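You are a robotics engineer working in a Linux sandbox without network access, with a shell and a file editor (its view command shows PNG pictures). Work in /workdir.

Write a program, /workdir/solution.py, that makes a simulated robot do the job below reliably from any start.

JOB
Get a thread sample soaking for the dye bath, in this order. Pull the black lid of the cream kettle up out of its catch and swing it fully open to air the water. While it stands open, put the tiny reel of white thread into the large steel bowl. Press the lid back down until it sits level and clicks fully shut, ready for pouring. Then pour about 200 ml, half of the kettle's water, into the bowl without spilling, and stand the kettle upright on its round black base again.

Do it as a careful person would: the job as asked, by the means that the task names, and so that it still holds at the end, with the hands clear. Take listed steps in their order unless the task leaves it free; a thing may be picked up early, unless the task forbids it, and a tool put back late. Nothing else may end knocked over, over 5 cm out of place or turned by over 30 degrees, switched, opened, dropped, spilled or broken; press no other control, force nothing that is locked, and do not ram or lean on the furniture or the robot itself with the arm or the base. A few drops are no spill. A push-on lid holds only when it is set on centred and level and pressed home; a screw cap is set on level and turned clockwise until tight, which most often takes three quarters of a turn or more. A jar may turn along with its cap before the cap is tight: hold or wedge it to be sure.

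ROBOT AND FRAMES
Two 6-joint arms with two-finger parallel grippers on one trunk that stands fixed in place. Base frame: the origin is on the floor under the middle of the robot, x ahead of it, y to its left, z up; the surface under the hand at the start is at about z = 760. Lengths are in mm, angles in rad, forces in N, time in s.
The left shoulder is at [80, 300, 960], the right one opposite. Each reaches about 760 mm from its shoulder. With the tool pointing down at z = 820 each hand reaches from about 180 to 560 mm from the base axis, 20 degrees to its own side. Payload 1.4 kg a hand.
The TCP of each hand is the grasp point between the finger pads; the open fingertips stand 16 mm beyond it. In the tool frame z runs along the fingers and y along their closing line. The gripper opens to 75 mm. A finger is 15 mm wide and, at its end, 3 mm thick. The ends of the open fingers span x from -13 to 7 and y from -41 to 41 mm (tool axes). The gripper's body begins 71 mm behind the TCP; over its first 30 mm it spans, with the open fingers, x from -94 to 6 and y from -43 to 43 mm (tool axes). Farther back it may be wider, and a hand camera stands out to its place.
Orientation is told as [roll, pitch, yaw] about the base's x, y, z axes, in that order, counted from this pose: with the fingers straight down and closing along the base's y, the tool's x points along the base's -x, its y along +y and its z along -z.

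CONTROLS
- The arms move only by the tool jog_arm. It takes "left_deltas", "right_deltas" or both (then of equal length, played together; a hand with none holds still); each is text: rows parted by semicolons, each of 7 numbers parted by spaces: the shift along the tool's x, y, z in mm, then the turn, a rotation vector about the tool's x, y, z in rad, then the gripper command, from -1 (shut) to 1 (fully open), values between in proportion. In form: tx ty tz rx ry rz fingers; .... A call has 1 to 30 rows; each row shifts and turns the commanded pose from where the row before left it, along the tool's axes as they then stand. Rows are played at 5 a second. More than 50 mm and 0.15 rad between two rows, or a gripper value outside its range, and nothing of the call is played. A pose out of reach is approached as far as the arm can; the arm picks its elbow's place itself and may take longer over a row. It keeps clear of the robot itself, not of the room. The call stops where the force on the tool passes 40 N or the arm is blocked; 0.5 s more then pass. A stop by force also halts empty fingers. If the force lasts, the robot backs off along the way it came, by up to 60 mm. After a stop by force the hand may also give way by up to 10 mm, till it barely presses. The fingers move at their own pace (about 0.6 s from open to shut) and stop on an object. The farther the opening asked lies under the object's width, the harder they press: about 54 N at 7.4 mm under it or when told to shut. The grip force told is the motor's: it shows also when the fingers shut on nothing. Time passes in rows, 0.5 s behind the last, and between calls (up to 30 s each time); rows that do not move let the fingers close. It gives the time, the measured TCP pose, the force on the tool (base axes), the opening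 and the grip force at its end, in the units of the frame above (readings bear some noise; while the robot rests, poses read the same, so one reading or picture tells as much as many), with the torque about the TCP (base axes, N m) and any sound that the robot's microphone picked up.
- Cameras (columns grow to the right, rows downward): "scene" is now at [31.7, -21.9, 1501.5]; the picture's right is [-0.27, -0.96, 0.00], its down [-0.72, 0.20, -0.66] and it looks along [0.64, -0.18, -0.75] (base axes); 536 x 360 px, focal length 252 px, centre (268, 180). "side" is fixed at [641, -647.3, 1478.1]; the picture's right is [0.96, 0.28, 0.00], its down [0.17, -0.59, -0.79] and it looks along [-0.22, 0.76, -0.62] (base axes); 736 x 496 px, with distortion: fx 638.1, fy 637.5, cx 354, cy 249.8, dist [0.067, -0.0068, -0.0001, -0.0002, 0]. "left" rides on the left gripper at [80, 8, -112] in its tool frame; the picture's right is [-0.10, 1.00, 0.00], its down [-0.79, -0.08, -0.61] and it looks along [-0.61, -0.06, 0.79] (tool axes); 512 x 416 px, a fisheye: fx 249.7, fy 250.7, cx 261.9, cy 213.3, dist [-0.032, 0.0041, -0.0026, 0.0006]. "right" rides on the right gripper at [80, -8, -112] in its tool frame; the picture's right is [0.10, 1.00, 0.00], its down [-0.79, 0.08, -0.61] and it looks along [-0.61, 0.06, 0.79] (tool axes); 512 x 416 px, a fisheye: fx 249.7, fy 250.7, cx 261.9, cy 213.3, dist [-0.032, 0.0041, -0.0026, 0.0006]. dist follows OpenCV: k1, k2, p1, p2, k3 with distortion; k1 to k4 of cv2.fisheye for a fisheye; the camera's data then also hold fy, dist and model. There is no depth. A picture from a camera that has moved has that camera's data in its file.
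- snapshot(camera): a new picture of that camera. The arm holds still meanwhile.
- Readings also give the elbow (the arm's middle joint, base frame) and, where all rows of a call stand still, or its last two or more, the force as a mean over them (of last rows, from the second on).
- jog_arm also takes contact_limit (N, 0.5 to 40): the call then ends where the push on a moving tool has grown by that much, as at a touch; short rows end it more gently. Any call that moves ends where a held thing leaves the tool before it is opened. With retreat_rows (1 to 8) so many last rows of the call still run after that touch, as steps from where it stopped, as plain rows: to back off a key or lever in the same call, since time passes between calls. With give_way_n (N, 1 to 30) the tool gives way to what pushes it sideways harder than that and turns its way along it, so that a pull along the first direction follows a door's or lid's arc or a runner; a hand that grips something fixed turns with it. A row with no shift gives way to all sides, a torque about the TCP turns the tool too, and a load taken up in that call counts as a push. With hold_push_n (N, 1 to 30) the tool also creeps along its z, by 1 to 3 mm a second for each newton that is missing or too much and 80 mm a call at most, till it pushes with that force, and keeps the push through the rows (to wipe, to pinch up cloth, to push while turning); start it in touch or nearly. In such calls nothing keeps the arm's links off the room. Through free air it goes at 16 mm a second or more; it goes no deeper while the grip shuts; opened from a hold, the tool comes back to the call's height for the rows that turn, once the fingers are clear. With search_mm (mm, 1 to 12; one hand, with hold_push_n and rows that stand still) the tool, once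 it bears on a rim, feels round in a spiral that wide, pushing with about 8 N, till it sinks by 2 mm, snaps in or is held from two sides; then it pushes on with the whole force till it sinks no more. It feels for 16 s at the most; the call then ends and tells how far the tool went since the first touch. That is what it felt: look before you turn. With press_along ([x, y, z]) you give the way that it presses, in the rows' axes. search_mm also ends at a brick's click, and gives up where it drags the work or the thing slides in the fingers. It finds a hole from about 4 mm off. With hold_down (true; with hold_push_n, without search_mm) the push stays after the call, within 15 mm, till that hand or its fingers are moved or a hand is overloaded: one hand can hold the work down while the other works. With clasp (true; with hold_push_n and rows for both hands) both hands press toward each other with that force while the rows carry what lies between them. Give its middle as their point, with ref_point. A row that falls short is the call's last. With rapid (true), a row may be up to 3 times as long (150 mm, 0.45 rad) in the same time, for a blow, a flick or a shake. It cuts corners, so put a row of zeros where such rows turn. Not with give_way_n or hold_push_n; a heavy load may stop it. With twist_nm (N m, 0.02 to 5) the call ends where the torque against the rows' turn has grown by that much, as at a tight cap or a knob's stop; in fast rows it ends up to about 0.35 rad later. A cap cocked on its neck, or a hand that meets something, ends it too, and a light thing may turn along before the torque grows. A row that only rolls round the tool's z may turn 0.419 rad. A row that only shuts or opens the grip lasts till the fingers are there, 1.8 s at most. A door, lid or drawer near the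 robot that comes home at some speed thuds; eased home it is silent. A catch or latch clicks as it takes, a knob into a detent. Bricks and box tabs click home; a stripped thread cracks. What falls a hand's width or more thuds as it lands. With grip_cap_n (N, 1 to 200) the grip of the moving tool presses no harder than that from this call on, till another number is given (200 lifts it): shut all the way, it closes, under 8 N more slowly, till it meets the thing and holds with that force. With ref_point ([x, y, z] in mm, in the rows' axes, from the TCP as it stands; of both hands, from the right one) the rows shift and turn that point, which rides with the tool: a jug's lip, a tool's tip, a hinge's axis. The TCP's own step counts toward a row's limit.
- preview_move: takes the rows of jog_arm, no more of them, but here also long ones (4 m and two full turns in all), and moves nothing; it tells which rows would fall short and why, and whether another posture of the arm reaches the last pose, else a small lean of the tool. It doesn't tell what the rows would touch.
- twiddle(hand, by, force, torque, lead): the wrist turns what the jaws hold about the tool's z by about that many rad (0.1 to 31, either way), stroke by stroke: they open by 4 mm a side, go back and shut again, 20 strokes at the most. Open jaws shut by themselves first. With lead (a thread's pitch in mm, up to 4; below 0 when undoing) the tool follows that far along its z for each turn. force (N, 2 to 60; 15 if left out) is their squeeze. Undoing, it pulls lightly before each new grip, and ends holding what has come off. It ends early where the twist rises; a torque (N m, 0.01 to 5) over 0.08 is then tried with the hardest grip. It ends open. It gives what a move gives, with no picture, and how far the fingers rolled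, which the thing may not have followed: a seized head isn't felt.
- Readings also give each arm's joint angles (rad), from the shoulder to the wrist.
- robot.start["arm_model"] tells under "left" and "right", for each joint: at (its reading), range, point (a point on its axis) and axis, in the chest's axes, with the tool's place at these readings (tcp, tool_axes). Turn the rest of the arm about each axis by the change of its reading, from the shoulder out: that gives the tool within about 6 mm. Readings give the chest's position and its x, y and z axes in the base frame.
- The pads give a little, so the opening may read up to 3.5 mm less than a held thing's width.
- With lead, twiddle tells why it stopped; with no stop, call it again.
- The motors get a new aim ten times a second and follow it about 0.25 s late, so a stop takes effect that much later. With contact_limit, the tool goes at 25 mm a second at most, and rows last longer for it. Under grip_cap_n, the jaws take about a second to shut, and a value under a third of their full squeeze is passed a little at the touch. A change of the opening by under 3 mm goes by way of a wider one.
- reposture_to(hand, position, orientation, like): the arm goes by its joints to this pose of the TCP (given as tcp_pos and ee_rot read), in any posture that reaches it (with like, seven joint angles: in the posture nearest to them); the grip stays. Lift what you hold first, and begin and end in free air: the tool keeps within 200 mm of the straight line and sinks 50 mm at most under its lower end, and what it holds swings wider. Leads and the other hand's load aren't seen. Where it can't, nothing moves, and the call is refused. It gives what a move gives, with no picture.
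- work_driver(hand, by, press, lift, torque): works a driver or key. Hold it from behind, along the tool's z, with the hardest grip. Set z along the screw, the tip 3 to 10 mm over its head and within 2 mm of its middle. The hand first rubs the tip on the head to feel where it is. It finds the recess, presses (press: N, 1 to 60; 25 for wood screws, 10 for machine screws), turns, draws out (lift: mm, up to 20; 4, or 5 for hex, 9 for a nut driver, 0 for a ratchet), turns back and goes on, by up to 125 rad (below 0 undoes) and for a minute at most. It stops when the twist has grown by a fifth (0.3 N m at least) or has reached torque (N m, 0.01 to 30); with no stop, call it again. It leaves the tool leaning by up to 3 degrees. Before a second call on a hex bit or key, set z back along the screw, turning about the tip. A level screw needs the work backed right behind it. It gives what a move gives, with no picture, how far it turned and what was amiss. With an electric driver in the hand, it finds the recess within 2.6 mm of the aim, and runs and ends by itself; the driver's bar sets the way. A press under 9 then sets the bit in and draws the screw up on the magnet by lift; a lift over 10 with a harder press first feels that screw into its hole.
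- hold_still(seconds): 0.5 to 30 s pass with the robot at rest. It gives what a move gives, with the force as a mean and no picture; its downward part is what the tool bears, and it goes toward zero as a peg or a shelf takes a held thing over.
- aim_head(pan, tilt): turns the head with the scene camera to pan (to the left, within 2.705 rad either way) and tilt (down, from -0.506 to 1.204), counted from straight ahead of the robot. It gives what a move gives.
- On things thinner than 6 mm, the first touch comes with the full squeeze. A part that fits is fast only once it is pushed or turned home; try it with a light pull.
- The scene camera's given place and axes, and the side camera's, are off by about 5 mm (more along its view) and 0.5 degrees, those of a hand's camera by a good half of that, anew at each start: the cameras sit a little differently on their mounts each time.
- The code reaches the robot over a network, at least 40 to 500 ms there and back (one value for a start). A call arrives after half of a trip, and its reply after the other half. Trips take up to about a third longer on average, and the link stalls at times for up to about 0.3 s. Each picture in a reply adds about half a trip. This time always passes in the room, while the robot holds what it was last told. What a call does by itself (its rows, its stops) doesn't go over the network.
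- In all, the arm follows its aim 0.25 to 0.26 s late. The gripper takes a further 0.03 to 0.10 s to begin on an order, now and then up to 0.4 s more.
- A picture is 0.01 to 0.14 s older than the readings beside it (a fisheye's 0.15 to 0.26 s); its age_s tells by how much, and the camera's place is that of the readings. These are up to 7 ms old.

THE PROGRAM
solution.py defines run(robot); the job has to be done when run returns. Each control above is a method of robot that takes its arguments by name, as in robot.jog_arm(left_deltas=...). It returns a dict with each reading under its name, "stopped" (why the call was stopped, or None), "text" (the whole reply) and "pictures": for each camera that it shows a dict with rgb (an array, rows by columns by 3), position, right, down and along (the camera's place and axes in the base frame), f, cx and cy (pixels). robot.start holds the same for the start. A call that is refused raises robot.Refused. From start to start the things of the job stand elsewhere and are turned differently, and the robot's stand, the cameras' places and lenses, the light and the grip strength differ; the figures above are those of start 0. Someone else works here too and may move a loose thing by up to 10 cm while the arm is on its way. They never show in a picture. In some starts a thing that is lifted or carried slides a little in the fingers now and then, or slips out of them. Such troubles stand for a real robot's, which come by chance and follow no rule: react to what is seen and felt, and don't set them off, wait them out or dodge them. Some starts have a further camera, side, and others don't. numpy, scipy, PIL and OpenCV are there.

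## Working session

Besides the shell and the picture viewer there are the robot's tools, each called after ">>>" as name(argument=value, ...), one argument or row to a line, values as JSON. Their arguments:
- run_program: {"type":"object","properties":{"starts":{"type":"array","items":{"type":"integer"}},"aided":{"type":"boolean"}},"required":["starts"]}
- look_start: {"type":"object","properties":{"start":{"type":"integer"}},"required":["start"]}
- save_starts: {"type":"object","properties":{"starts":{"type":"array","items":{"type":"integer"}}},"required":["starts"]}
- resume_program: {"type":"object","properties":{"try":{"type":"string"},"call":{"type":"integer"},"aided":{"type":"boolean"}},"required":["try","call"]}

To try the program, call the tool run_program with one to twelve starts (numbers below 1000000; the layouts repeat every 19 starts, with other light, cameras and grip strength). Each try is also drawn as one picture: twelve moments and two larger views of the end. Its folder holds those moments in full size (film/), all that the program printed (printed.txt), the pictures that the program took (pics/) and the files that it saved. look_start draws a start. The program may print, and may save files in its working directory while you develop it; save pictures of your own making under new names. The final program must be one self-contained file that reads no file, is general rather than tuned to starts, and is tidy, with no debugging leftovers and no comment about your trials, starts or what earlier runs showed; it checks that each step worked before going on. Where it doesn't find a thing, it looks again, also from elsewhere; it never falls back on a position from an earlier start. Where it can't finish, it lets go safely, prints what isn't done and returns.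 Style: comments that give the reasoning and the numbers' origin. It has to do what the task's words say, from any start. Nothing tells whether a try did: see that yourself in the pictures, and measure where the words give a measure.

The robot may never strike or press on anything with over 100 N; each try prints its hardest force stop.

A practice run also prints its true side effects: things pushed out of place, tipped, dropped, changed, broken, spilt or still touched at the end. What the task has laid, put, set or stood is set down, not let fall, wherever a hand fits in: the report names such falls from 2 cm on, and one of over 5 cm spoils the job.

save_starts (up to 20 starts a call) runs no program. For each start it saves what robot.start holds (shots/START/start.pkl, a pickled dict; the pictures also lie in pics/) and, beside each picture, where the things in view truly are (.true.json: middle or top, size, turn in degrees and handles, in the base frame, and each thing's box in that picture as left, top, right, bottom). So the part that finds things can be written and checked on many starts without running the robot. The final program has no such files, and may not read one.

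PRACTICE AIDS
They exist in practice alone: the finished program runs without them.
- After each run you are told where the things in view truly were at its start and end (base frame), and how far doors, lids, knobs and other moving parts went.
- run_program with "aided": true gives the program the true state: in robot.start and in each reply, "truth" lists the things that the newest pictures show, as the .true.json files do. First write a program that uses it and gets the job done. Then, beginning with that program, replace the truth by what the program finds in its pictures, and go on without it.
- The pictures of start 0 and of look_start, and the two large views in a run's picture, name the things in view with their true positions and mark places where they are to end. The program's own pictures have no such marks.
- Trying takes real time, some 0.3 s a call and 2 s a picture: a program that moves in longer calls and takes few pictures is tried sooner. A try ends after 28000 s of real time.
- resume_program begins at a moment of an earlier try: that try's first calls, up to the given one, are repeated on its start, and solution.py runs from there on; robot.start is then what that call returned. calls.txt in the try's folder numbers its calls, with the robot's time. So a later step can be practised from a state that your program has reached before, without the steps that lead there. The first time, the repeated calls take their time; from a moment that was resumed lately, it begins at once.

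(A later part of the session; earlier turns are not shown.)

```bash
cd /workdir/dev; ls; wc -l p1.py p2.py p3.py p4.py dv.py go.py; cat mk2.sh; cat go.py; cat dv.py; cat ../runs/030_start1003/notes.txt | grep -v -E 'fit #' | tail -40
```

```text
K.pkl
aid.py
bundle.py
dbg.py
dbg2.py
dv.py
e1.py
e10x.py
e11x.py
e12x.py
e13x.py
e14x.py
e15.py
e16.py
e2.py
e3.py
e4.py
e5.py
e6.py
e7.py
e8.py
e9x.py
ed.py
exlib.py
fits.pkl
geo.py
go.py
kshape.py
mk.sh
mk2.sh
mont.py
p1.py
p2.py
p2_v1.py
p2_v2.py
p3.py
p3_v1.py
p4.py
p4_v1.py
p4_v2.py
p4_v3.py
peak.sh
reach.py
shape.py
show.py
t1.py
t10.py
t11.py
t12.py
t13.py
t14.py
t15.py
t16.py
t17.py
t18.py
t19.py
t2.py
t20.py
t21.py
t22.py
t23.py
t24.py
t25.py
t26.py
t27.py
t28.py
t29.py
t3.py
t30.py
t31.py
t32.py
t33.py
t34.py
t35.py
t36.py
t37.py
t4.py
t5.py
t6.py
t7.py
t8.py
t9.py
vis.py
  318 p1.py
  186 p2.py
  144 p3.py
  498 p4.py
   70 dv.py
   11 go.py
 1227 total
#!/bin/bash
cd /workdir/dev; cat p1.py p2.py p3.py p4.py dv.py "$@" > ../solution.py

def run(robot):
    SPY[0] = robot = Spy(robot)
    try:
        job = Job(robot)
        job.run()
        if job.poured and WATER:
            job.over_bowl(75); job.park(job.left)
    finally:
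        dump()
WATER = True

# ---- development hooks
import pickle, time
np.set_printoptions(precision=1, suppress=True, linewidth=200)
LOG = []
NOTES = []
def say(*a): NOTES.append(' '.join(str(x) for x in a))
class Spy:
    def __init__(s, robot):
        s.r = robot; s.start = robot.start; s.Refused = robot.Refused; s.n = 0; s.truth = {}; s.last = robot.start; s.take(robot.start); s.verbose = True
    def take(s, r):
        for t in r.get('truth', []): s.truth[t['name']] = t
    def __getattr__(s, name):
        f = getattr(s.r, name)
        def call(**kw):
            r = f(**kw); s.n += 1; s.take(r)
            if name == 'snapshot':
                LOG.append(dict(n=s.n, camera=kw['camera'], cam=r['pictures'][kw['camera']], read={k: v for k, v in s.last.items() if k not in ('pictures', 'truth')}, truth=r.get('truth'), fits=[]))
            elif name != 'preview_move':
                s.last = r
                extra = [l for l in r['text'].split('\n') if not l.startswith(('left_', 'right_', 'chest', 'head', 'time', 'right joints', 'left joints')) and l.strip()]
                if r['stopped'] or any('ound' in l or 'hear' in l or 'reach' in l for l in extra): say('   !!', s.n, r['time_s'], r['stopped'], extra)
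            return r
        return call
def st(a, tag=''):
    e = a.error(); l = a.command.minus(a.pose())
    say(f'{tag:10s} #{a.robot.n} t={a.readings["time_s"]:.1f}', a.pose().p, 'err', e[:3], np.degrees(e[3:]), 'lag', l[:3], np.degrees(l[3:]), 'F', a.read('wrist_force'), 'T', np.round(a.read('wrist_torque'), 2).tolist(), 'op', a.read('opening'), a.read('grasp_force'))
def tr(robot, *names):
    say('      ', *[(n, {k: v for k, v in robot.truth[n].items() if k in ('centre', 'tilt', 'yaw', 'now')}) for n in names])
def dump():
    pickle.dump(LOG, open('log.pkl', 'wb')); open('notes.txt', 'w').write('\n'.join(NOTES) + '\n')
SPY = [None]
def fmt(x):
    if isinstance(x, Pose): return f'<{x.p} {np.degrees(Rotation.from_matrix(x.R).as_euler("xyz"))}>'
    if isinstance(x, Arm):
        e = x.error(); l = x.command.minus(x.pose())
        return f'[{x.side} {x.pose().p} err {e[:3]} {np.degrees(e[3:])} lag {l[:3]} {np.degrees(l[3:])} F {x.read("wrist_force")} op {x.read("opening")}]'
    if isinstance(x, (float, np.floating)): return f'{x:.2f}'
    return str(x)
def note(*a):
    r = SPY[0]
    say(f'#{r.n} t={r.last["time_s"]:.0f}', *[fmt(x) for x in a])
    if a[0] == 'watch' and 'kettle' in r.truth:
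        k = true_kettle(r.truth); d = a[2].minus(k)
        NOTES[-1] = f'#{r.n} t={r.last["time_s"]:.0f} watch {a[1]:.2f} true {k.p} tilt {np.degrees(tilt_of(k)):.2f} lean {np.degrees(np.arcsin(k.R[2, 1])):.1f} | fit-true {d[:3]} {np.degrees(d[3:])} | err {a[4].error()[:3]} {np.degrees(a[4].error()[3:])} op {a[4].read("opening")} lead {a[4].lead[:3]} {np.degrees(a[4].lead[3:])}'
def kettle_points(T):
    return np.array([T['kettle']['handles'][0], T['kettle lid']['centre'], T['kettle lid']['handles'][0], T['kettle lid']['pivot'], T['kettle switch']['centre'], T['kettle switch']['handles'][0], T['kettle switch']['pivot']], float)
KP = standing(560, -140, 776, np.pi / 2).inv()(np.array([[560, -265, 889], [561, -143, 975], [560, -127, 998], [560, -202, 975], [463, -195, 798], [459, -198, 802], [497, -176, 798.]]))
def true_kettle(T):
    P = kettle_points(T); R = Rotation.align_vectors(P - P.mean(0), KP - KP.mean(0))[0].as_matrix()
    return Pose(P.mean(0) - R @ KP.mean(0), R)
_fit = fit
def fit(view, shape, guess, spread, width):
    pose, score = _fit(view, shape, guess, spread, width)
    name = shape.__qualname__.split('.')[0]
    if len(LOG) and LOG[-1]['camera'] == 'scene' and score < 0.6: return pose, score
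    if LOG:
        LOG[-1]['fits'].append(dict(name=name, guess=(guess.p, guess.R), pose=(pose.p, pose.R), score=score, spread=spread, width=width, view=(view.pose.p, view.pose.R),
            angle=shape.__closure__[0].cell_contents if shape.__closure__ else None))
        d = pose.minus(guess)
        if QUIET[0] is False: say(f'      fit #{SPY[0].n}', name, round(score, 2), d[:3], np.degrees(d[3:]))
    return pose, score
QUIET = [False]

def joints(a):
    q = a.read('joint angles'); here = a.chain(q)[0]
    qc = a.posture(here.moved(a.command.minus(a.pose())))[0]
    tool, J = a.chain(q); lift = 10 * UP
    tau = J.T @ np.r_[lift, np.cross(tool.R @ a.balance, lift)] / 1000
    return 'dq', np.degrees(qc - q)[JOINTS], 'dq10', np.degrees(tau / STIFFNESS), 'q', np.round(q[JOINTS], 2).tolist()
#1 t=188 watch 0.82 true [570.8 -97.4 802.6] tilt 12.87 lean 18.0 | fit-true [-14.1 -27.1   9.8] [-4.4 -5.9 20.8] | err [-12.6  -2.5 -25.3] [-2.1  4.1  0.1] op 35.6 lead [ 4.2 -0.7  6.8] [ 0.1 -0.9 -0.2]
#3 t=192 watch 0.81 true [576.3 -93.3 813.4] tilt 19.20 lean 26.9 | fit-true [-6.5  4.3  0. ] [0.2 0.3 1. ] | err [-17.5 -16.7 -40.3] [-6.7  7.3 -1.3] op 22.6 lead [ 4.2 -0.7  6.8] [ 0.1 -0.9 -0.2]
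#5 t=195 watch 0.81 true [576.3 -93.1 813.4] tilt 19.23 lean 26.9 | fit-true [-5.8  3.5 -0.1] [0.1 0.2 1. ] | err [-17.6 -17.  -40.6] [-6.7  7.3 -1.4] op 22.6 lead [ 4.2 -0.7  6.8] [ 0.1 -0.9 -0.2]
#5 t=195 TROUBLE watch the kettle has slid in the fingers
#5 t=195 TROUBLE clear a pose is out of reach
#7 t=198 survey 0.56 0.85 <[ 733.1 -114.9  786.6] [  0.5  -0.3 -80.6]> <[561.5 168.8 769.3] [ 0.1 -0.6 -0. ]>
#9 t=204 survey 0.56 0.84 <[759.9  18.5 778.2] [  0.2  -0.2 -91.3]> <[560.7 168.7 770. ] [ 0.1 -0.6  0. ]>
#11 t=211 survey 0.55 0.84 <[ 733.5 -116.5  784.9] [   0.5    0.2 -128.8]> <[560.9 170.  768.4] [ 0.1 -0.5 -0. ]>
#14 t=221 survey 0.66 0.46 <[ 720.5 -477.9  782.8] [  0.1   0.4 137.5]> <[ 554.6 -507.4  762. ] [-0.1 -0.1 -0. ]>
#14 t=221 TROUBLE pour the kettle or the bowl is not to be seen
#14 t=221 TROUBLE clear the hands a pose is out of reach
#14 t=221 TROUBLE clear the hands a pose is out of reach
#14 t=221 TROUBLE clear the hands a pose is out of reach
```

```bash
cd /workdir/dev; cat p3.py
```

```text
# ------------------------------------------------------------------ the arms

JOINTS = [0, 1, 3, 4, 5, 6]                             # the readings' third entry is no joint
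STIFFNESS = np.array([80.0, 80, 80, 10, 10, 10])       # N m/rad, from the sag under a known load


class Arm:
    """One arm. Its joints are soft, so the command has to lead the wanted pose (`goal`): by the sag
    that a known load gives, and by `lead`, which is learnt from where the readings say it got to."""

    def __init__(self, robot, side, readings):
        self.robot, self.side, self.readings = robot, side, readings
        self.command = self.goal = self.pose()
        self.lead = np.zeros(6)
        self.opening, self.heard = 75.0, ''
        self.weight, self.balance = 0.0, np.zeros(3)    # the load (N) and its middle in the tool frame

    def read(self, name):
        return np.array(self.readings[f'{self.side}_{name}'], float)

    def pose(self):
        R = Rotation.from_euler('xyz', self.read('ee_rot')).as_matrix()
        return Pose(self.read('tcp_pos'), R @ TOOL_DOWN)

    def look(self, correction=Pose()):
        picture = self.robot.snapshot(camera=self.side)['pictures'][self.side]
        return View(picture, self.pose(), float(self.read('opening')), correction)

    def chain(self, angles):
        """The tool's pose at these joint angles, and how it shifts and turns with each joint."""
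        model = self.robot.start['arm_model'][self.side]
        link, axes = Pose(self.readings['chest position']), []
        for j in JOINTS:
            point, axis = np.array(model['point'][j], float), unit(model['axis'][j])
            axes.append((link(point), link.R @ axis))
            link = link @ Pose(point, turn(axis * (angles[j] - model['at'][j]))) @ Pose(-point)
        tool = link @ Pose(model['tcp'], np.array(model['tool_axes']).T)
        return tool, np.array([np.r_[np.cross(axis, tool.p - point), axis] for point, axis in axes]).T

    def posture(self, pose, bend=0.1):
        """Joint angles inside their ranges for a pose (damped least squares), and the miss."""
        low, high = np.array(self.robot.start['arm_model'][self.side]['range'])[JOINTS].T
        low[2] += bend
        angles, scale = self.read('joint angles'), np.repeat([1, 200], 3)
        for _ in range(40):
            tool, J = self.chain(angles)
            error, J = pose.minus(tool) * scale, J * scale[:, None]
            if np.linalg.norm(error) < 1:
                break
            change = np.linalg.solve(J.T @ J + 25 * np.eye(6), J.T @ error)
            angles[JOINTS] = np.clip(angles[JOINTS] + change / max(1, np.abs(change).max() / 0.3), low + 0.08, high - 0.08)
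        return angles, np.linalg.norm(error)

    def reaches(self, pose, bend=0.45):
        """With this much bend left in the elbow, which is worth 2 cm of reach for corrections."""
        return self.posture(pose, bend)[1] < 1

    def braced(self, goal):
        """The command that holds the load at `goal`: each joint is bent against its share of it."""
        if not self.weight:
            return goal
        angles, lift = self.posture(goal)[0], self.weight * UP
        tool, J = self.chain(angles)
        angles[JOINTS] += J.T @ np.r_[lift, np.cross(tool.R @ self.balance, lift)] / 1000 / STIFFNESS
        return goal.moved(self.chain(angles)[0].minus(tool))

    def take_in(self, reply):
        """Keep the readings of a reply. After a call that ended early the robot commands the pose that it has."""
        self.readings.update(reply)
        self.heard += reply['text']
        if reply['stopped'] or 'out of reach' in reply['text']:
            miss = self.error()
            self.command = self.goal = self.pose()
            self.lead = np.zeros(6)
            if reply['stopped']:
                raise Failed(reply['stopped'])
            if np.linalg.norm(miss[:3]) > 10 or np.linalg.norm(miss[3:]) > deg(8):
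                raise FellShort('a pose is out of reach')

    def move(self, *way, opening=None, step=30.0, swing=0.1):
        """Go through these poses, `step` mm and `swing` rad a row at most."""
        self.opening = self.opening if opening is None else opening
        path = [self.command]
        for goal in way or [self.goal]:
            start, change = path[-1], goal.moved(self.lead).minus(path[-1])
            n = int(max(np.linalg.norm(change[:3]) / step, np.linalg.norm(change[3:]) / swing)) + 1
            path += [start.moved(change * (i + 1) / n) for i in range(n)]
            self.goal = goal
        rows = [np.r_[(a.inv() @ b).minus(Pose()), self.opening / 37.5 - 1] for a, b in zip(path, path[1:])]
        self.command = path[-1]
        for first in range(0, len(rows), 30):
            text = ';'.join(' '.join(f'{v:.5f}' for v in row) for row in rows[first:first + 30])
            self.take_in(self.robot.jog_arm(**{self.side + '_deltas': text}))

    def travel(self, goal):
        """Go by the joints, in the posture that the arm has. This is the way to carry the kettle: under
        it the hand hangs 10 cm and more below its command, which jog_arm takes for a blocked arm."""
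        command = self.braced(goal).moved(self.lead)
        angles, miss = self.posture(command)
        if miss > 15:
            raise Failed('a pose is out of reach')
        euler = Rotation.from_matrix(command.R @ TOOL_DOWN).as_euler('xyz')
        self.take_in(self.robot.reposture_to(hand=self.side, position=command.p.tolist(),
                                             orientation=euler.tolist(), like=angles.tolist()))
        self.command, self.goal = command, goal

    def fly(self, *way, opening=None):
        """Through free air: straight as far as the joints allow, and by the joints from there."""
        try:
            self.move(*way, opening=opening, step=35, swing=0.12)
        except FellShort:
            note('short', self)
            self.travel(way[-1])

    def error(self):
        return self.goal.minus(self.pose())

    def learn(self, part):
        """Friction and sag need up to 20 mm and 3 degrees; what is missing beyond that is an obstacle."""
        limit = np.repeat([25, deg(5)], 3)
        self.lead = np.clip(self.lead + part * self.error(), -limit, limit)

    def wait(self, seconds):
        self.take_in(self.robot.hold_still(seconds=seconds))

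    def settle(self, mm=1.5, tries=4):
        """In free air: work off what friction and sag leave of the way to the goal."""
        for _ in range(tries):
            error = self.error()
            if np.linalg.norm(error[:3]) < mm and np.linalg.norm(error[3:]) < deg(mm):
                break
            self.learn(0.8)
            self.move()

    def grip(self, thinnest, thickest):
        """Shut the fingers on something of this width; the hand stays where that pulls it."""
        self.move(opening=0)
        self.goal = self.pose()
        if not thinnest <= self.read('opening') <= thickest:
            raise Failed(f"the fingers shut to {self.read('opening'):.0f} mm, which is not the right thing")

    def holds(self):
        return self.opening == 0 and self.read('opening') > 12
```

```bash
cd /workdir/dev; sed -n 1,420p p4.py
```

```text
# ------------------------------------------------------------------ where a hand can go

CAMERA = [[(x, y, z) for x, z in ((71, -119), (102, -123), (89, -105), (85, -136)) for y in (-4, 21)],
          [(x, y, z) for x in (-10, 80) for y in (0, 12) for z in (-116, -128)]]        # the left one and its stalk
HAND = np.vstack([fill(np.array(solid, float)) for solid in hand_solids(56) + CAMERA])


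def clearance(tool, bowl, kettle):
    """The gap between the left hand, outside the bowl, and the bowl, the kettle, its shoulder or the table."""
    points = tool(HAND)
    r, z = np.hypot(*(points - bowl.p)[:, :2].T), points[:, 2] - TABLE
    wall = np.interp(z, WALL[:, 1], WALL[:, 0]) + np.where(z > RIM_Z - 15, 8, 3)
    to_bowl = np.hypot(np.maximum(r - wall, 0), np.maximum(z - RIM_Z, 0))
    to_kettle = np.hypot(*(points - kettle.p)[:, :2].T) - 120           # its switch stands out that far
    to_shoulder = np.hypot(*(points - (60, 300, 0))[:, :2].T) - 50
    return min(to_bowl.min(), to_kettle.min(), to_shoulder.min(), z[HAND[:, 2] < -30].min())


def heading(arm, point):
    """The way in which an arm stretches out to a point."""
    way = point - (60, 300 if arm.side == 'left' else -300, 0)
    return np.arctan2(way[1], way[0])


def at_knob(kettle, lid, back):
    """The knob is gripped from the robot's side, about along the hinge, so that the wrist need only roll;
    the slight slant keeps its bend in range once it has rolled. The fingers' middle lies 2.5 mm off the TCP."""
    return kettle @ lid_pose(lid) @ Pose(KNOB, pointing(deg(25 + back / 20), deg(-97))) @ Pose((2.5, 0, -back))


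def pouring(tilt, home, spot, yaw):
    """The kettle on its way from over `home` to where its lip is over `spot`. It is there at 50
    degrees, well before water runs, and so high that its flank passes 25 mm over the bowl's rim."""
    part = min(tilt / deg(50), 1)
    height = np.interp(tilt, deg([0, 20, 30, 45, 60, 75, 90]), [146, 140, 128, 94, 60, 36, 25])
    lip = np.r_[(home(LIP) + part * (spot - home(LIP)))[:2], TABLE + RIM_Z + height]
    R = turn(UP * (home.yaw() + part * yaw)) @ turn((0, tilt, 0))
    return Pose(lip - R @ LIP, R)


def tilt_of(kettle):
    return np.arctan2(-kettle.R[2, 0], kettle.R[2, 2])


# ------------------------------------------------------------------ the job

FULL, HALF = 12.6, 10.6             # the kettle's weight (N) with 400 and 200 ml, from the arm's sag
BALANCE = np.array([-16.0, 0.0, 65.0])
FIRST_DROP, HALF_POURED = deg(76), deg(83.1)


class Job:
    def __init__(self, robot):
        self.robot = robot
        readings = dict(robot.start)
        self.left, self.right = Arm(robot, 'left', readings), Arm(robot, 'right', readings)
        self.kettle = self.bowl = None              # where they stand
        self.lid = 0.0                              # how far it is open
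        self.sides = deg([35, 0, -35])              # from where to look for the reel, in turn
        self.reel_hold = self.reel_taken = None     # the held reel in the tool frame; where the hand took it
        self.post = self.level = None               # the watching hand's pose; the correction of its camera
        self.home = None                            # the kettle's pose on its base
        self.hold = self.free_lead = None           # the kettle in the tool frame; the arm's lead without it
        self.tilted = None                          # the kettle's pose for each tilt
        self.steepest, self.poured = 0.0, False

    def hop(self, arm, tool, opening=None):
        """From one pose to another, high enough to pass over the bowl's rim."""
        arm.fly(*[pose.shifted(UP * max(0, 970 - pose.p[2])) for pose in (arm.goal, tool)], tool, opening=opening)

    def park(self, arm):
        """Out to the side, where the arm hides nothing from the head."""
        aside = Pose((340, 450 if arm.side == 'left' else -450, 1030), pointing(deg(80), 0))
        if np.linalg.norm(arm.goal.p - aside.p) > 1:
            self.hop(arm, aside)

    def views(self):
        """Pictures of the table: from the head, turned three ways, and then from the left hand."""
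        for pan, tilt in ((0.05, 0.9), (-0.3, 0.75), (0.35, 0.75)):
            self.robot.aim_head(pan=pan, tilt=tilt)
            yield View(self.robot.snapshot(camera='scene')['pictures']['scene'])
        self.left.fly(Pose((320, 150, 1080), pointing(deg(65), deg(-20))))
        view = self.left.look()
        self.park(self.left)
        yield view

    def survey(self):
        """Find the kettle and the bowl afresh, since they may have been moved; gives the picture."""
        for view in self.views():
            (kettle, one), (bowl, other) = locate_kettle(view), best(candidates(view, bowl_shape, TABLE))
            note('survey', one, other, kettle, bowl)
            if min(one, other) > SURE_ANYWHERE:
                if kettle.lean() > deg(15):
                    raise Failed('the kettle does not stand upright')
                self.kettle = standing(*kettle(MIDDLE)[:2], SEAT, kettle.yaw())
                self.bowl = standing(*bowl(UP * RIM_Z)[:2], TABLE)
                return view
        raise Failed('the kettle or the bowl is not to be seen')

    def look_from(self, arm, tool, shape, thing, first=False, width=9, enough=SURE):
        """Look at a thing from near by. The hand lies up to 2 cm and 6 degrees from its readings, so
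        the thing is placed anew in the readings' own terms, each time from nearer."""
        arm.fly(tool)
        arm.settle(4, 2)
        view = arm.look()
        thing, score = fit(view, shape, thing, doubt(thing, view.pivot, 11 if first else 5, deg(4 if first else 2), 5, 0.1), width)
        if score < enough:
            raise Failed('the thing is not where it was')
        return thing, view

    # ---- the lid

    def see_lid(self, kettle):
        """Measure how far the lid stands open, from half way along its swing, where both of its ends
        are in view; gives the kettle as it is seen from there."""
        self.right.opening = 50
        kettle, view = self.look_from(self.right, at_knob(kettle, LID_OPEN / 2, 140), kettle_body, kettle, True)
        self.lid, score = locate_lid(view, kettle)
        note('lid', np.degrees(self.lid), score)
        if score < 0.35:
            raise Failed('the lid is not to be seen')
        return kettle

    def take_knob(self, kettle):
        arm = self.right
        for back in (120, 55, 20):
            kettle, _ = self.look_from(arm, at_knob(kettle, self.lid, back), kettle_shape(self.lid), kettle, back > 100)
        arm.move(at_knob(kettle, self.lid, 4), step=12)      # any deeper, and the fingertips would meet the lid
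        arm.settle()
        arm.grip(17, 26)                            # the knob is 22 mm wide
        return kettle

    def swing_lid(self, kettle, end):
        hold = (kettle @ lid_pose(self.lid)).inv() @ self.right.goal
        self.right.move(*[kettle @ lid_pose(angle) @ hold for angle in np.linspace(self.lid, end, 25)[1:]])
        self.lid = np.clip(end, 0, LID_OPEN)

    def leave_knob(self, kettle):
        self.right.move(opening=50)
        self.right.move(self.right.goal.back(100), step=15)
        self.see_lid(kettle)

    def open_lid(self):
        self.survey()
        kettle = self.see_lid(self.kettle)
        if self.lid < LID_OPEN - deg(6):
            kettle = self.take_knob(kettle)
            self.swing_lid(kettle, LID_OPEN + deg(4))       # the wrist trails by some 3 degrees
            self.leave_knob(kettle)
        if self.lid < LID_OPEN - deg(6):
            raise Failed('the lid is not fully open')

    def shut_lid(self):
        self.survey()
        arm, kettle = self.right, self.take_knob(self.see_lid(self.kettle))
        if self.lid < deg(15):                      # a lid that is down already is lifted, to hear it catch
            self.swing_lid(kettle, deg(25))
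        arm.heard = ''
        self.swing_lid(kettle, deg(-1))
        for _ in range(12):                         # the arm is soft: each step presses about 1 N harder
            arm.move(arm.goal.shifted(-5 * UP))
            if 'click' in arm.heard:
                break
        note('click', 'click' in arm.heard, _)
        arm.move(arm.pose())
        self.leave_knob(kettle)
        if 'click' not in arm.heard or self.lid > deg(4):
            raise Failed('the lid has not clicked shut')

    # ---- the reel

    def find_reel(self):
        """A white spot is the reel if it is still there, and has the reel's shape, when the left camera
        looks from near by: glare and things on the floor shift with the eye. Seen steeply the glare is
        as white as the reel, so the camera looks at a slant, and each time from another side."""
        arm = self.left
        for view in self.views():
            for place in white_spots(view, self.bowl, self.kettle, (340, 200), 310):
                self.sides = np.roll(self.sides, -1)
                posts = [(Pose(place, pointing(deg(55), way)).back(back), way) for back in (170, 230, 290)
                         for way in heading(arm, place) + np.r_[self.sides, deg([-65, 65])]]
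                posts = [(post, way) for post, way in posts
                         if post.p[0] < 430 and clearance(post, self.bowl, self.kettle) > 20 and arm.reaches(post)]
                for post, way in posts[:1]:
                    self.hop(arm, post, 75)
                    near = arm.look()
                    reel, score = best(locate_reel(near, spot) for spot in white_spots(near, self.bowl, self.kettle, place, 55))
                    note('reel?', place, score, reel)
                    if score > SURE_ANYWHERE:
                        return reel, way
            self.park(arm)
        raise Failed('the reel is not to be seen')

    def reel_grasp(self, reel, ahead):
        """A way down to the reel, near the way `ahead`, that keeps the hand off the bowl and the kettle.
        A lying reel is gripped across or along its hole, and so high that the fingertips clear the table."""
        arm, axis = self.left, reel.R[:, 2]
        upright = abs(axis[2]) > 0.7
        first = 0 if upright else np.arctan2(axis[1], axis[0]) - ahead
        swings = (first + deg(np.arange(0, 360, 30 if upright else 90)) + np.pi) % (2 * np.pi) - np.pi
        choices = []
        for pitch in (80, 65, 50):
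            for swing in swings:
                tool = Pose(reel.p + UP * (10 if upright else 5), pointing(deg(pitch), ahead + swing))
                gap = min(clearance(tool.back(back), self.bowl, self.kettle) for back in (0, 40, 80, 130))
                choices.append((min(gap, 25) - abs(pitch - 65) / 10 - 3 * abs(swing) - 8 * abs(tool.R[:, 1] @ axis), tool))
        for _, tool in sorted(choices, key=lambda choice: -choice[0]):
            if arm.reaches(tool) and arm.reaches(tool.back(140)):
                return tool
        raise Failed('the reel is out of reach')

    def take_reel(self, reel, ahead):
        arm, tool = self.left, self.reel_grasp(reel, ahead)
        offset = tool.p - reel.p
        self.hop(arm, tool.back(140), 50 + 22 * abs(tool.R[:, 1] @ reel.R[:, 2]))
        for back in (140, 55):
            reel, _ = self.look_from(arm, Pose(reel.p + offset, tool.R).back(back), reel_shape, reel, width=5)
        arm.move(Pose(reel.p + offset, tool.R), step=12)
        arm.settle()
        arm.grip(20, 46)                            # 25 mm over the thread, 43 mm long
        self.reel_hold, self.reel_taken = arm.goal.inv() @ reel, arm.goal
        arm.move(arm.goal.back(80), step=15)

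    def into_bowl(self, bowl):
        """The tool's pose that sets the held reel on the bowl's floor, and the way up from there. The
        gripper only fits that deep when it is rolled so that its body and its camera lie across the
        arm, and the reel goes a little beyond and beside the floor's middle."""
        arm, hold = self.left, self.reel_hold
        ahead = bowl @ standing(0, 0, 0, heading(arm, bowl.p) - bowl.yaw())
        tips = [(x, y, 16) for x in (-13, 7) for y in (-16, 16)]
        lowest = np.vstack([hold(arc(REEL_R, -REEL_HALF)), hold(arc(REEL_R, REEL_HALF)), tips]) - hold.p
        over = ahead.R @ (-40, 0, 130)
        for pitch in range(72, 49, -2):
            R = pointing(deg(pitch), 0) @ turn(UP * deg(100))
            spot = np.r_[np.interp(pitch, (60, 72), (40, 28)), 27, FLOOR_Z + 1 - (lowest @ R[2]).min()]
            down = ahead @ Pose(spot - R @ hold.p, R)
            if all(arm.reaches(down.shifted(over * part)) for part in (0, 1.4)):
                note('place pitch', pitch)
                return down, over
        raise Failed('the bowl is out of reach')

    def over_bowl(self, opening):
        """Bring the left hand over the bowl; gives the bowl as it is seen from there, and the picture."""
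        down, over = self.into_bowl(self.bowl)
        self.hop(self.left, down.shifted(over * 1.4), opening)
        return self.look_from(self.left, self.left.goal, bowl_shape, self.bowl, True, enough=0.4)

    def lower_reel(self):
        arm, bowl = self.left, self.over_bowl(0)[0]
        down, over = self.into_bowl(bowl)
        down, over = self.into_bowl(self.look_from(arm, down.shifted(over), bowl_shape, bowl, enough=0.4)[0])
        arm.move(down.shifted(over * 0.1), step=15)
        arm.settle(2, 2)
        arm.move(down, step=6)
        note('down', arm)
        if not arm.holds() or np.linalg.norm(arm.error()[:3]) > 15:
            raise Failed('the reel has not come down on the floor of the bowl')
        arm.move(opening=arm.read('opening') + 18)
        arm.move(down.shifted(over), step=15)

    def put_reel(self):
        self.survey()
        if not self.left.holds():
            if self.reel_hold and floor_taken(*self.over_bowl(50)):      # it has left the fingers: where to?
                return
            self.park(self.left)
            self.take_reel(*self.find_reel())
        self.lower_reel()
        if not floor_taken(*self.over_bowl(50)):
            raise Failed('the reel is not to be seen in the bowl')

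    # ---- the pour

    def post_watcher(self):
        """Stand the left hand's camera where it sees the kettle from the side all the way. Its pictures
        are levelled once, while the kettle is still on its base: by the known heights of kettle and bowl."""
        if self.level is None:
            place = np.r_[self.bowl.p[:2] + (-240, 10), 1025]
            way = 0.55 * self.kettle.p + 0.45 * self.bowl.p - place
            self.post = Pose(place, pointing(deg(19), np.arctan2(way[1], way[0]) + deg(5)))
        self.left.opening = 75
        kettle, view = self.look_from(self.left, self.post, kettle_shape(0), self.kettle, True)
        bowl = (self.level.inv() if self.level else kettle @ self.kettle.inv()) @ self.bowl
        bowl, score = fit(view, bowl_shape, bowl, doubt(bowl, kettle(MIDDLE), 3, deg(1.5), 6), 9)
        if score < SURE:
            raise Failed('the bowl is not where it was')
        if self.level is None:
            rim, span = bowl(UP * RIM_Z), bowl(UP * RIM_Z) - kettle(MIDDLE)
            up = unit(kettle.R[:, 2] + bowl.R[:, 2])
            up = unit(up + span * (TABLE + RIM_Z - SEAT - MIDDLE[2] - up @ span) / (span @ span))
            level = Pose(self.bowl(UP * RIM_Z), turn(np.cross(up, UP))) @ Pose(-rim)
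            if max((level @ thing).lean() for thing in (kettle, bowl)) > deg(2):
                raise Failed('the kettle and the bowl do not stand level')
            self.level, self.home = level, (level @ kettle).upright(MIDDLE)
        self.kettle, self.bowl = self.level @ kettle, standing(*(self.level @ bowl)(UP * RIM_Z)[:2], TABLE)
        note('levelled', score, self.kettle, (self.level @ bowl))

    def watch(self, sure=True):
        """Where the held kettle truly is, and with that how it now hangs in the hand. It creeps by up to
        12 mm and 4 degrees between two looks; more is a slip, which is looked at again once it is over.
        On the way back (not `sure`) neither that nor a bad picture must stop it."""
        arm, trouble = self.right, None
        for _ in range(3):
            if not arm.holds():
                raise Failed('the kettle has slipped out of the fingers')
            view, guess = self.left.look(self.level), arm.pose() @ self.hold
            kettle, score = locate_held(view, guess, arm.pose())
            note('watch', score, kettle, np.degrees(tilt_of(kettle)), arm)
            if score < SURE:
                kettle = guess
            self.hold = arm.pose().inv() @ kettle
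            self.steepest = max(self.steepest, tilt_of(kettle))
            jump = np.linalg.norm(kettle(MIDDLE) - guess(MIDDLE)) > 20 or np.linalg.norm(kettle.minus(guess)[3:]) > deg(8)
            if score > SURE and not jump:
                break
            trouble = 'the kettle has slid in the fingers' if jump else trouble or 'the kettle is not to be seen'
            arm.wait(1)
        if sure and trouble:
            raise Failed(trouble)
        return kettle, view

    def carry(self, kettle, sure=True):
        arm = self.right
        arm.weight = np.interp(self.steepest, (FIRST_DROP, HALF_POURED), (FULL, HALF))
        arm.balance = self.hold(BALANCE)
        arm.learn(0.7)
        arm.travel(kettle @ self.hold.inv())
        return self.watch(sure)

    def follow(self, view, shape, thing):
        """A thing on the table in the watcher's picture: about where it was, or else moved, or None."""
        for slide, enough in ((4, 0.5), (50, 0.6)):
            found, score = fit(view, shape, thing, doubt(thing, view.pivot, 1, 0.003, slide), 7)
            if score > enough:
                return Pose(np.r_[found.p[:2], thing.p[2]], thing.R)
        note('not followed', score)
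        return None

    def take_kettle(self):
        """Grip the upright of the handle from the side, one finger inside it: so the pads bear the
        kettle's leverage flat on, and the pour is a roll of the wrist."""
        arm, grasp = self.right, Pose(HANDLE, pointing(deg(15), deg(-90)))
        arm.opening, kettle = 55, self.kettle
        for back in (120, 45):
            kettle, _ = self.look_from(arm, kettle @ grasp.back(back), kettle_shape(0), kettle, back > 100)
        arm.move(kettle @ grasp.back(-10), step=10)
        arm.settle()
        arm.grip(17, 26)                            # the handle is 22 mm thick
        self.hold, self.free_lead = arm.goal.inv() @ self.kettle, arm.lead.copy()
        arm.move()
        self.watch()

    def lift_kettle(self, sure=True):
        start = (self.right.pose() @ self.hold).upright(MIDDLE)
        for height in (0, 30, 60):
            kettle, _ = self.carry(start.shifted(UP * height), sure)
        if sure and kettle.p[2] < start.p[2] + 30:
            raise Failed('the kettle has not come off its base')

    def plan_pour(self, bowl):
        """The way to tilt: the lip 60 mm inside the rim, drawn round towards the robot as far as needed.
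        For a bowl at the very end of the arm's reach 45 mm must do, with a straighter elbow."""
        arm = self.right
        choices = itertools.product(((60, 0.45), (45, 0.25)), deg([15, 35, 55, 70]), deg([0, 10, -10, 20]))
        for (inside, bend), around, yaw in choices:
            spot = standing(*bowl.p, self.home.yaw() + yaw - around)((inside - RIM, 0, 0))
            way = (pouring(deg(tilt), self.home, spot, yaw) @ self.hold.inv() for tilt in (85, 68, 50))
            if all(arm.reaches(tool, bend) and arm.reaches(arm.braced(tool), bend) for tool in way):
                note('plan', bend, np.degrees(around), np.degrees(yaw))
                return lambda tilt: pouring(tilt, self.home, spot, yaw)
        raise Failed('the bowl is out of reach of the kettle')

    def pour(self):
        """How much runs out depends on the tilt alone, so the tilt is crept up to, by the camera."""
        self.tilted = self.plan_pour(self.bowl)
        for tilt in np.r_[deg([12, 25, 38, 50, 60, 68, 72]), np.arange(FIRST_DROP - deg(1.5), HALF_POURED, deg(1.5)), [HALF_POURED] * 8]:
            kettle, view = self.carry(self.tilted(tilt))
            bowl = self.follow(view, bowl_shape, self.bowl)
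            if bowl is None:
                raise Failed('the bowl is gone')
            if np.linalg.norm(bowl.p - self.bowl.p) > 10:
                note('MOVED', self.bowl, bowl)
                self.bowl, self.tilted = bowl, self.plan_pour(bowl)
                self.carry(self.tilted(tilt))
            if self.steepest > HALF_POURED - deg(0.3):
                self.right.wait(8)                  # till the stream has thinned out to drops
                self.poured = True
                self.watch(False)
                return
        raise Failed('the kettle does not tilt far enough')

    def seated(self, kettle):
        """In the dish of its base the kettle has 5 mm of play; on the dish's rim it leans by 4 degrees."""
        off = kettle.minus(self.home)
        note('off', off[:3], np.degrees(off[3:]))
        return np.linalg.norm(off[:2]) < 7 and abs(off[2]) < 3.5 and np.linalg.norm(off[3:5]) < deg(2.2)

    def lower_kettle(self):
        """Into the middle of the base, which shows from under the lifted kettle; then hand the weight over."""
        arm = self.right
        for height in (60, 90):
            _, view = self.carry(self.home.shifted(UP * height), False)
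        base = self.follow(view, base_shape, self.home.shifted(UP * (TABLE - SEAT)))
        if base is not None:
            self.home = base.shifted(UP * (SEAT - TABLE))
        for height in (50, 30, 18, 18, 9, 1, -3):
            if self.carry(self.home.shifted(UP * height), False)[0].p[2] < SEAT + 2:
                break
        arm.weight, arm.lead = 0.0, self.free_lead.copy()
        arm.travel(arm.pose())

    def stand_kettle(self):
        """Right the kettle the way it came, and set it down until it sits."""
        for tilt in deg([76, 66, 54, 40, 25, 12]):
            if self.tilted and tilt < tilt_of(self.right.pose() @ self.hold) - deg(2):
                self.carry(self.tilted(tilt), False)
        self.lower_kettle()
        for _ in range(3):
            if self.seated(self.watch(False)[0]):
```

```bash
cd /workdir/dev; sed -n 420,500p p4.py; cat e16.py; cat t37.py; cat show.py
```

```text
            if self.seated(self.watch(False)[0]):
                break
            self.lift_kettle(False)
            self.lower_kettle()

    def pour_water(self):
        self.survey()
        self.post_watcher()
        if not (self.poured and self.seated(self.kettle)):
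            self.take_kettle()
            self.lift_kettle()
            if not self.poured:
                self.pour()
            self.stand_kettle()
            self.withdraw(self.right)
            view = self.left.look(self.level)
            kettle, score = fit(view, kettle_shape(0), self.home, doubt(self.home, self.home.p, 4, deg(2), 4, 0.1), 9)
            if score < SURE or not self.seated(kettle):
                raise Failed('the kettle does not sit on its base')

    # ---- all of it

    def withdraw(self, arm):
        """Let go, unless it is the reel, draw back along the fingers and park."""
        if arm.opening == 0 and not (arm is self.left and arm.holds()):
            arm.move(arm.pose(), opening=50)
        if arm.goal.p[2] < 1020 or arm.goal.p[0] > 420:
            arm.move(next((arm.goal.back(mm) for mm in (110, 60) if arm.reaches(arm.goal.back(mm))), arm.goal), step=15)
        self.park(arm)

    def clear_hands(self):
        """After a step, done or not: the kettle down and both hands out of the way."""
        if self.right.weight and self.right.holds():
            self.stand_kettle()
        self.right.weight = 0.0
        self.withdraw(self.right)
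        self.withdraw(self.left)

    def give_back_reel(self):
        """A reel that cannot be put into the bowl is set down where it was taken."""
        if self.left.holds():
            self.hop(self.left, self.reel_taken.back(80), 0)
            self.left.move(self.reel_taken, step=10)
            self.left.move(opening=self.left.read('opening') + 18)

    def works(self, name, step):
        try:
            step()
        except (Failed, self.robot.Refused) as trouble:
            print(f'{name}: {trouble}')
            note('TROUBLE', name, trouble)
            return False
        return True

    def attempt(self, name, step):
        """A step is begun afresh, with a new look at everything, until it has worked."""
        for _ in range(6):
            done = self.works(name, step)
            if not any(self.works('clear the hands', self.clear_hands) for _ in range(3)):
                return False
            if done:
                return True
        return False

    def begin(self):
        """The hands start low over the table, in front of the things: back and up first."""
        for arm in (self.right, self.left):
            arm.fly(arm.goal.shifted((-40, 0, 130)))
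            self.park(arm)

    def run(self):
        self.works('raise the hands', self.begin)
        steps = [('open the lid', self.open_lid), ('put the reel into the bowl', self.put_reel),
                 ('shut the lid', self.shut_lid), ('pour and stand the kettle back', self.pour_water)]
        while steps and self.attempt(*steps[0]):
            steps.pop(0)
        if steps:
            self.attempt('set the reel down', self.give_back_reel)
        print('not done: ' + ', '.join(name for name, _ in steps) if steps else 'done')

def run(robot):
    SPY[0] = robot = Spy(robot)
    robot.start.setdefault('arm_model', {'left': {'at': [0.00524, 0.45989, 0.0, 1.61565, 1.07687, 1.57795, -0.00471], 'range': [[-2.58309, 3.01942], [-1.53589, 2.05949], [0.0, 0.0], [0.03491, 3.05433], [-1.53589, 1.53589], [0.03491, 3.10669], [-2.05949, 2.05949]], 'point': [[60.0, 300.0, -40.9], [80.0, 299.9, 0.0], [80.0, 299.9, 0.0], [197.2, 299.3, 236.6], [440.6, 298.0, 170.6], [479.3, 297.8, 96.2], [439.5, 298.3, 61.3]], 'axis': [[0.0, 0.0, -1.0], [0.0052, 1.0, 0.0], [0.0, 0.0, 0.0], [0.0052, 1.0, 0.0], [0.0052, 1.0, 0.0], [0.9999, -0.0052, -0.0107], [0.0107, -0.0072, 0.9999]], 'slides': [False, False, False, False, False, False, False], 'tcp': [394.1, 299.7, -69.2], 'tool_axes': [[-0.9999, 0.01, 0.0107], [0.0101, 0.9999, 0.0071], [-0.0107, 0.0072, -0.9999]]}, 'right': {'at': [0.00297, 0.46461, 0.0, 1.62804, 1.04545, 1.57516, -0.00454], 'range': [[-2.58309, 3.01942], [-1.53589, 2.05949], [0.0, 0.0], [0.03491, 3.05433], [-1.53589, 1.53589], [0.03491, 3.10669], [-2.05949, 2.05949]], 'point': [[60.0, -300.0, -40.9], [80.0, -299.9, 0.0], [80.0, -299.9, 0.0], [198.3, -299.6, 236.0], [440.6, -298.8, 165.9], [480.3, -298.7, 92.0], [441.0, -299.0, 56.6]], 'axis': [[0.0, 0.0, 1.0], [-0.003, 1.0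, 0.0], [0.0, 0.0, 0.0], [-0.003, 1.0, 0.0], [-0.003, 1.0, 0.0], [-1.0, -0.003, -0.0034], [0.0034, -0.0044, -1.0]], 'slides': [False, False, False, False, False, False, False], 'tcp': [397.4, -299.9, -74.6], 'tool_axes': [[-1.0, -0.0075, -0.0034], [-0.0075, 1.0, -0.0044], [0.0034, -0.0044, -1.0]]}})
    try:
        job = Job(robot)
        job.level, job.post, job.hold = Pose([-28.430987354132554, -2.2972964706902133, 2.972689277685731],[[0.9992989360970196, 8.247977948292323e-05, 0.033976469842556756], [8.240062665893648e-05, 0.9999615587217263, -0.0025202775277563838], [-0.03371357717371661, 0.0025054302849700097, 0.9994464893399561]]), Pose([320.4, 178.6, 1023.8],[[-0.2848277129118269, 0.46033399763396643, 0.8408125739900357], [0.1500992662852606, 0.8877429422592542, -0.4351812021784823], [-0.9467541308164672, 0.0022536839206093173, -0.3219495871883386]]), Pose([74.74223726112086, 133.95962121654165, 9.752215689278955],[[-0.08606350930340848, 0.2721221396370929, -0.958406288317075], [0.9961658269248665, 0.03867034428857292, -0.0784745164986793], [0.01570724780094765, -0.9614853850121353, -0.2744068817915941]])
        job.home = job.kettle = standing(559, -89.2, 776, deg(90.5)); job.bowl = standing(559.9, 168, 760)
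        arm = job.right; arm.opening = 0; arm.weight = FULL; arm.lead = np.r_[4.2, -.7, 6.8, deg([.1, -.9, -.2])]; job.free_lead = np.r_[.2, -2, -3, 0, 0, 0]
        arm.goal = job.home.shifted(60 * UP) @ job.hold.inv()
        job.works('watch', job.watch)
        job.works('clear', job.clear_hands)
        job.attempt('pour', job.pour_water)
    finally:
        dump()
exec(open('/workdir/dev/show.py').read().split("if __name__")[0])
L={e['n']:e for e in load('026_start1003')}
e=L[97]; hold=hand_pose(e['read'],'right').inv()@Pose(*e['fits'][0]['pose'])
level=Pose(*e['fits'][0]['view'])@logview(e).pose.inv()
post=hand_pose(e['read'],'left')
P=lambda q:f'Pose({q.p.tolist()},{q.R.tolist()})'
open('e16.py','w').write(f'''
def run(robot):
    SPY[0] = robot = Spy(robot)
    robot.start.setdefault('arm_model', {pickle.load(open('/workdir/shots/0/start.pkl','rb'))['arm_model']!r})
    try:
        job = Job(robot)
        job.level, job.post, job.hold = {P(level)}, {P(post)}, {P(hold)}
        job.home = job.kettle = standing(559, -89.2, 776, deg(90.5)); job.bowl = standing(559.9, 168, 760)
        arm = job.right; arm.opening = 0; arm.weight = FULL; arm.lead = np.r_[4.2, -.7, 6.8, deg([.1, -.9, -.2])]; job.free_lead = np.r_[.2, -2, -3, 0, 0, 0]
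        arm.goal = job.home.shifted(60 * UP) @ job.hold.inv()
        job.works('watch', job.watch)
        job.works('clear', job.clear_hands)
        job.attempt('pour', job.pour_water)
    finally:
        dump()
''')
#!/usr/bin/env python3
# show.py run n[:gamma] ... [--full] [--H=400]: the pictures of these calls with their fits
import sys
exec(open('/workdir/dev/p1.py').read()+open('/workdir/dev/p2.py').read())
from dbg2 import *
def logview(e):
    if e['camera'] in('left','right'): v=View(e['cam'],hand_pose(e['read'],e['camera']),e['read'][e['camera']+'_opening'])
    else: v=View(e['cam'])
    return v
def shape_of(f):
    s=globals()[f['name']]
    return s(f['angle']) if f['angle'] is not None else s
def load(run):
    return pickle.load(open(sorted(glob.glob(f'/workdir/runs/{run}*/log.pkl'))[0],'rb'))
if __name__=='__main__':
    args=[a for a in sys.argv[1:] if not a.startswith('--')]; full='--full' in sys.argv; raw='--raw' in sys.argv
    H=int(([a[4:] for a in sys.argv if a.startswith('--H=')] or [400])[0]); ims=[]
    for a in args:
        if not a.isdigit() or a.startswith('0'): L={e['n']:e for e in load(a)}; continue
        e=L[int(a)]; v=logview(e)
        if full or not e['fits']:
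            sc=H/v.rgb.shape[0]; im=cv2.resize((255*(v.rgb/255)**.75).astype(np.uint8),None,fx=sc,fy=sc,interpolation=cv2.INTER_CUBIC)
            for f in ([] if raw else e['fits']):
                v.pose=Pose(*f['view']); P=Pose(*f['pose']); o=shape_of(f)(P.inv()(v.pose.p))
                for p in v.project(P(o[:,:3])): cv2.circle(im,tuple((((p+.5)*sc-.5)*16).astype(int).tolist()),16,(255,0,0),-1,cv2.LINE_AA,4)
            if e['camera']!='scene': im=np.ascontiguousarray(im[::-1,::-1])
            cv2.putText(im,a,(4,16),0,.55,(255,255,0),2); ims.append(im)
        else:
            for f in e['fits']:
                v.pose=Pose(*f['view']); im=overlay(v,Pose(*f['pose']),shape_of(f),H,pad=20)
                if e['camera']!='scene': im=np.ascontiguousarray(im[::-1,::-1])
                cv2.putText(im,f"{a} {f['score']:.2f}",(4,16),0,.55,(255,255,0),2); ims.append(im)
    sheet(ims)
```

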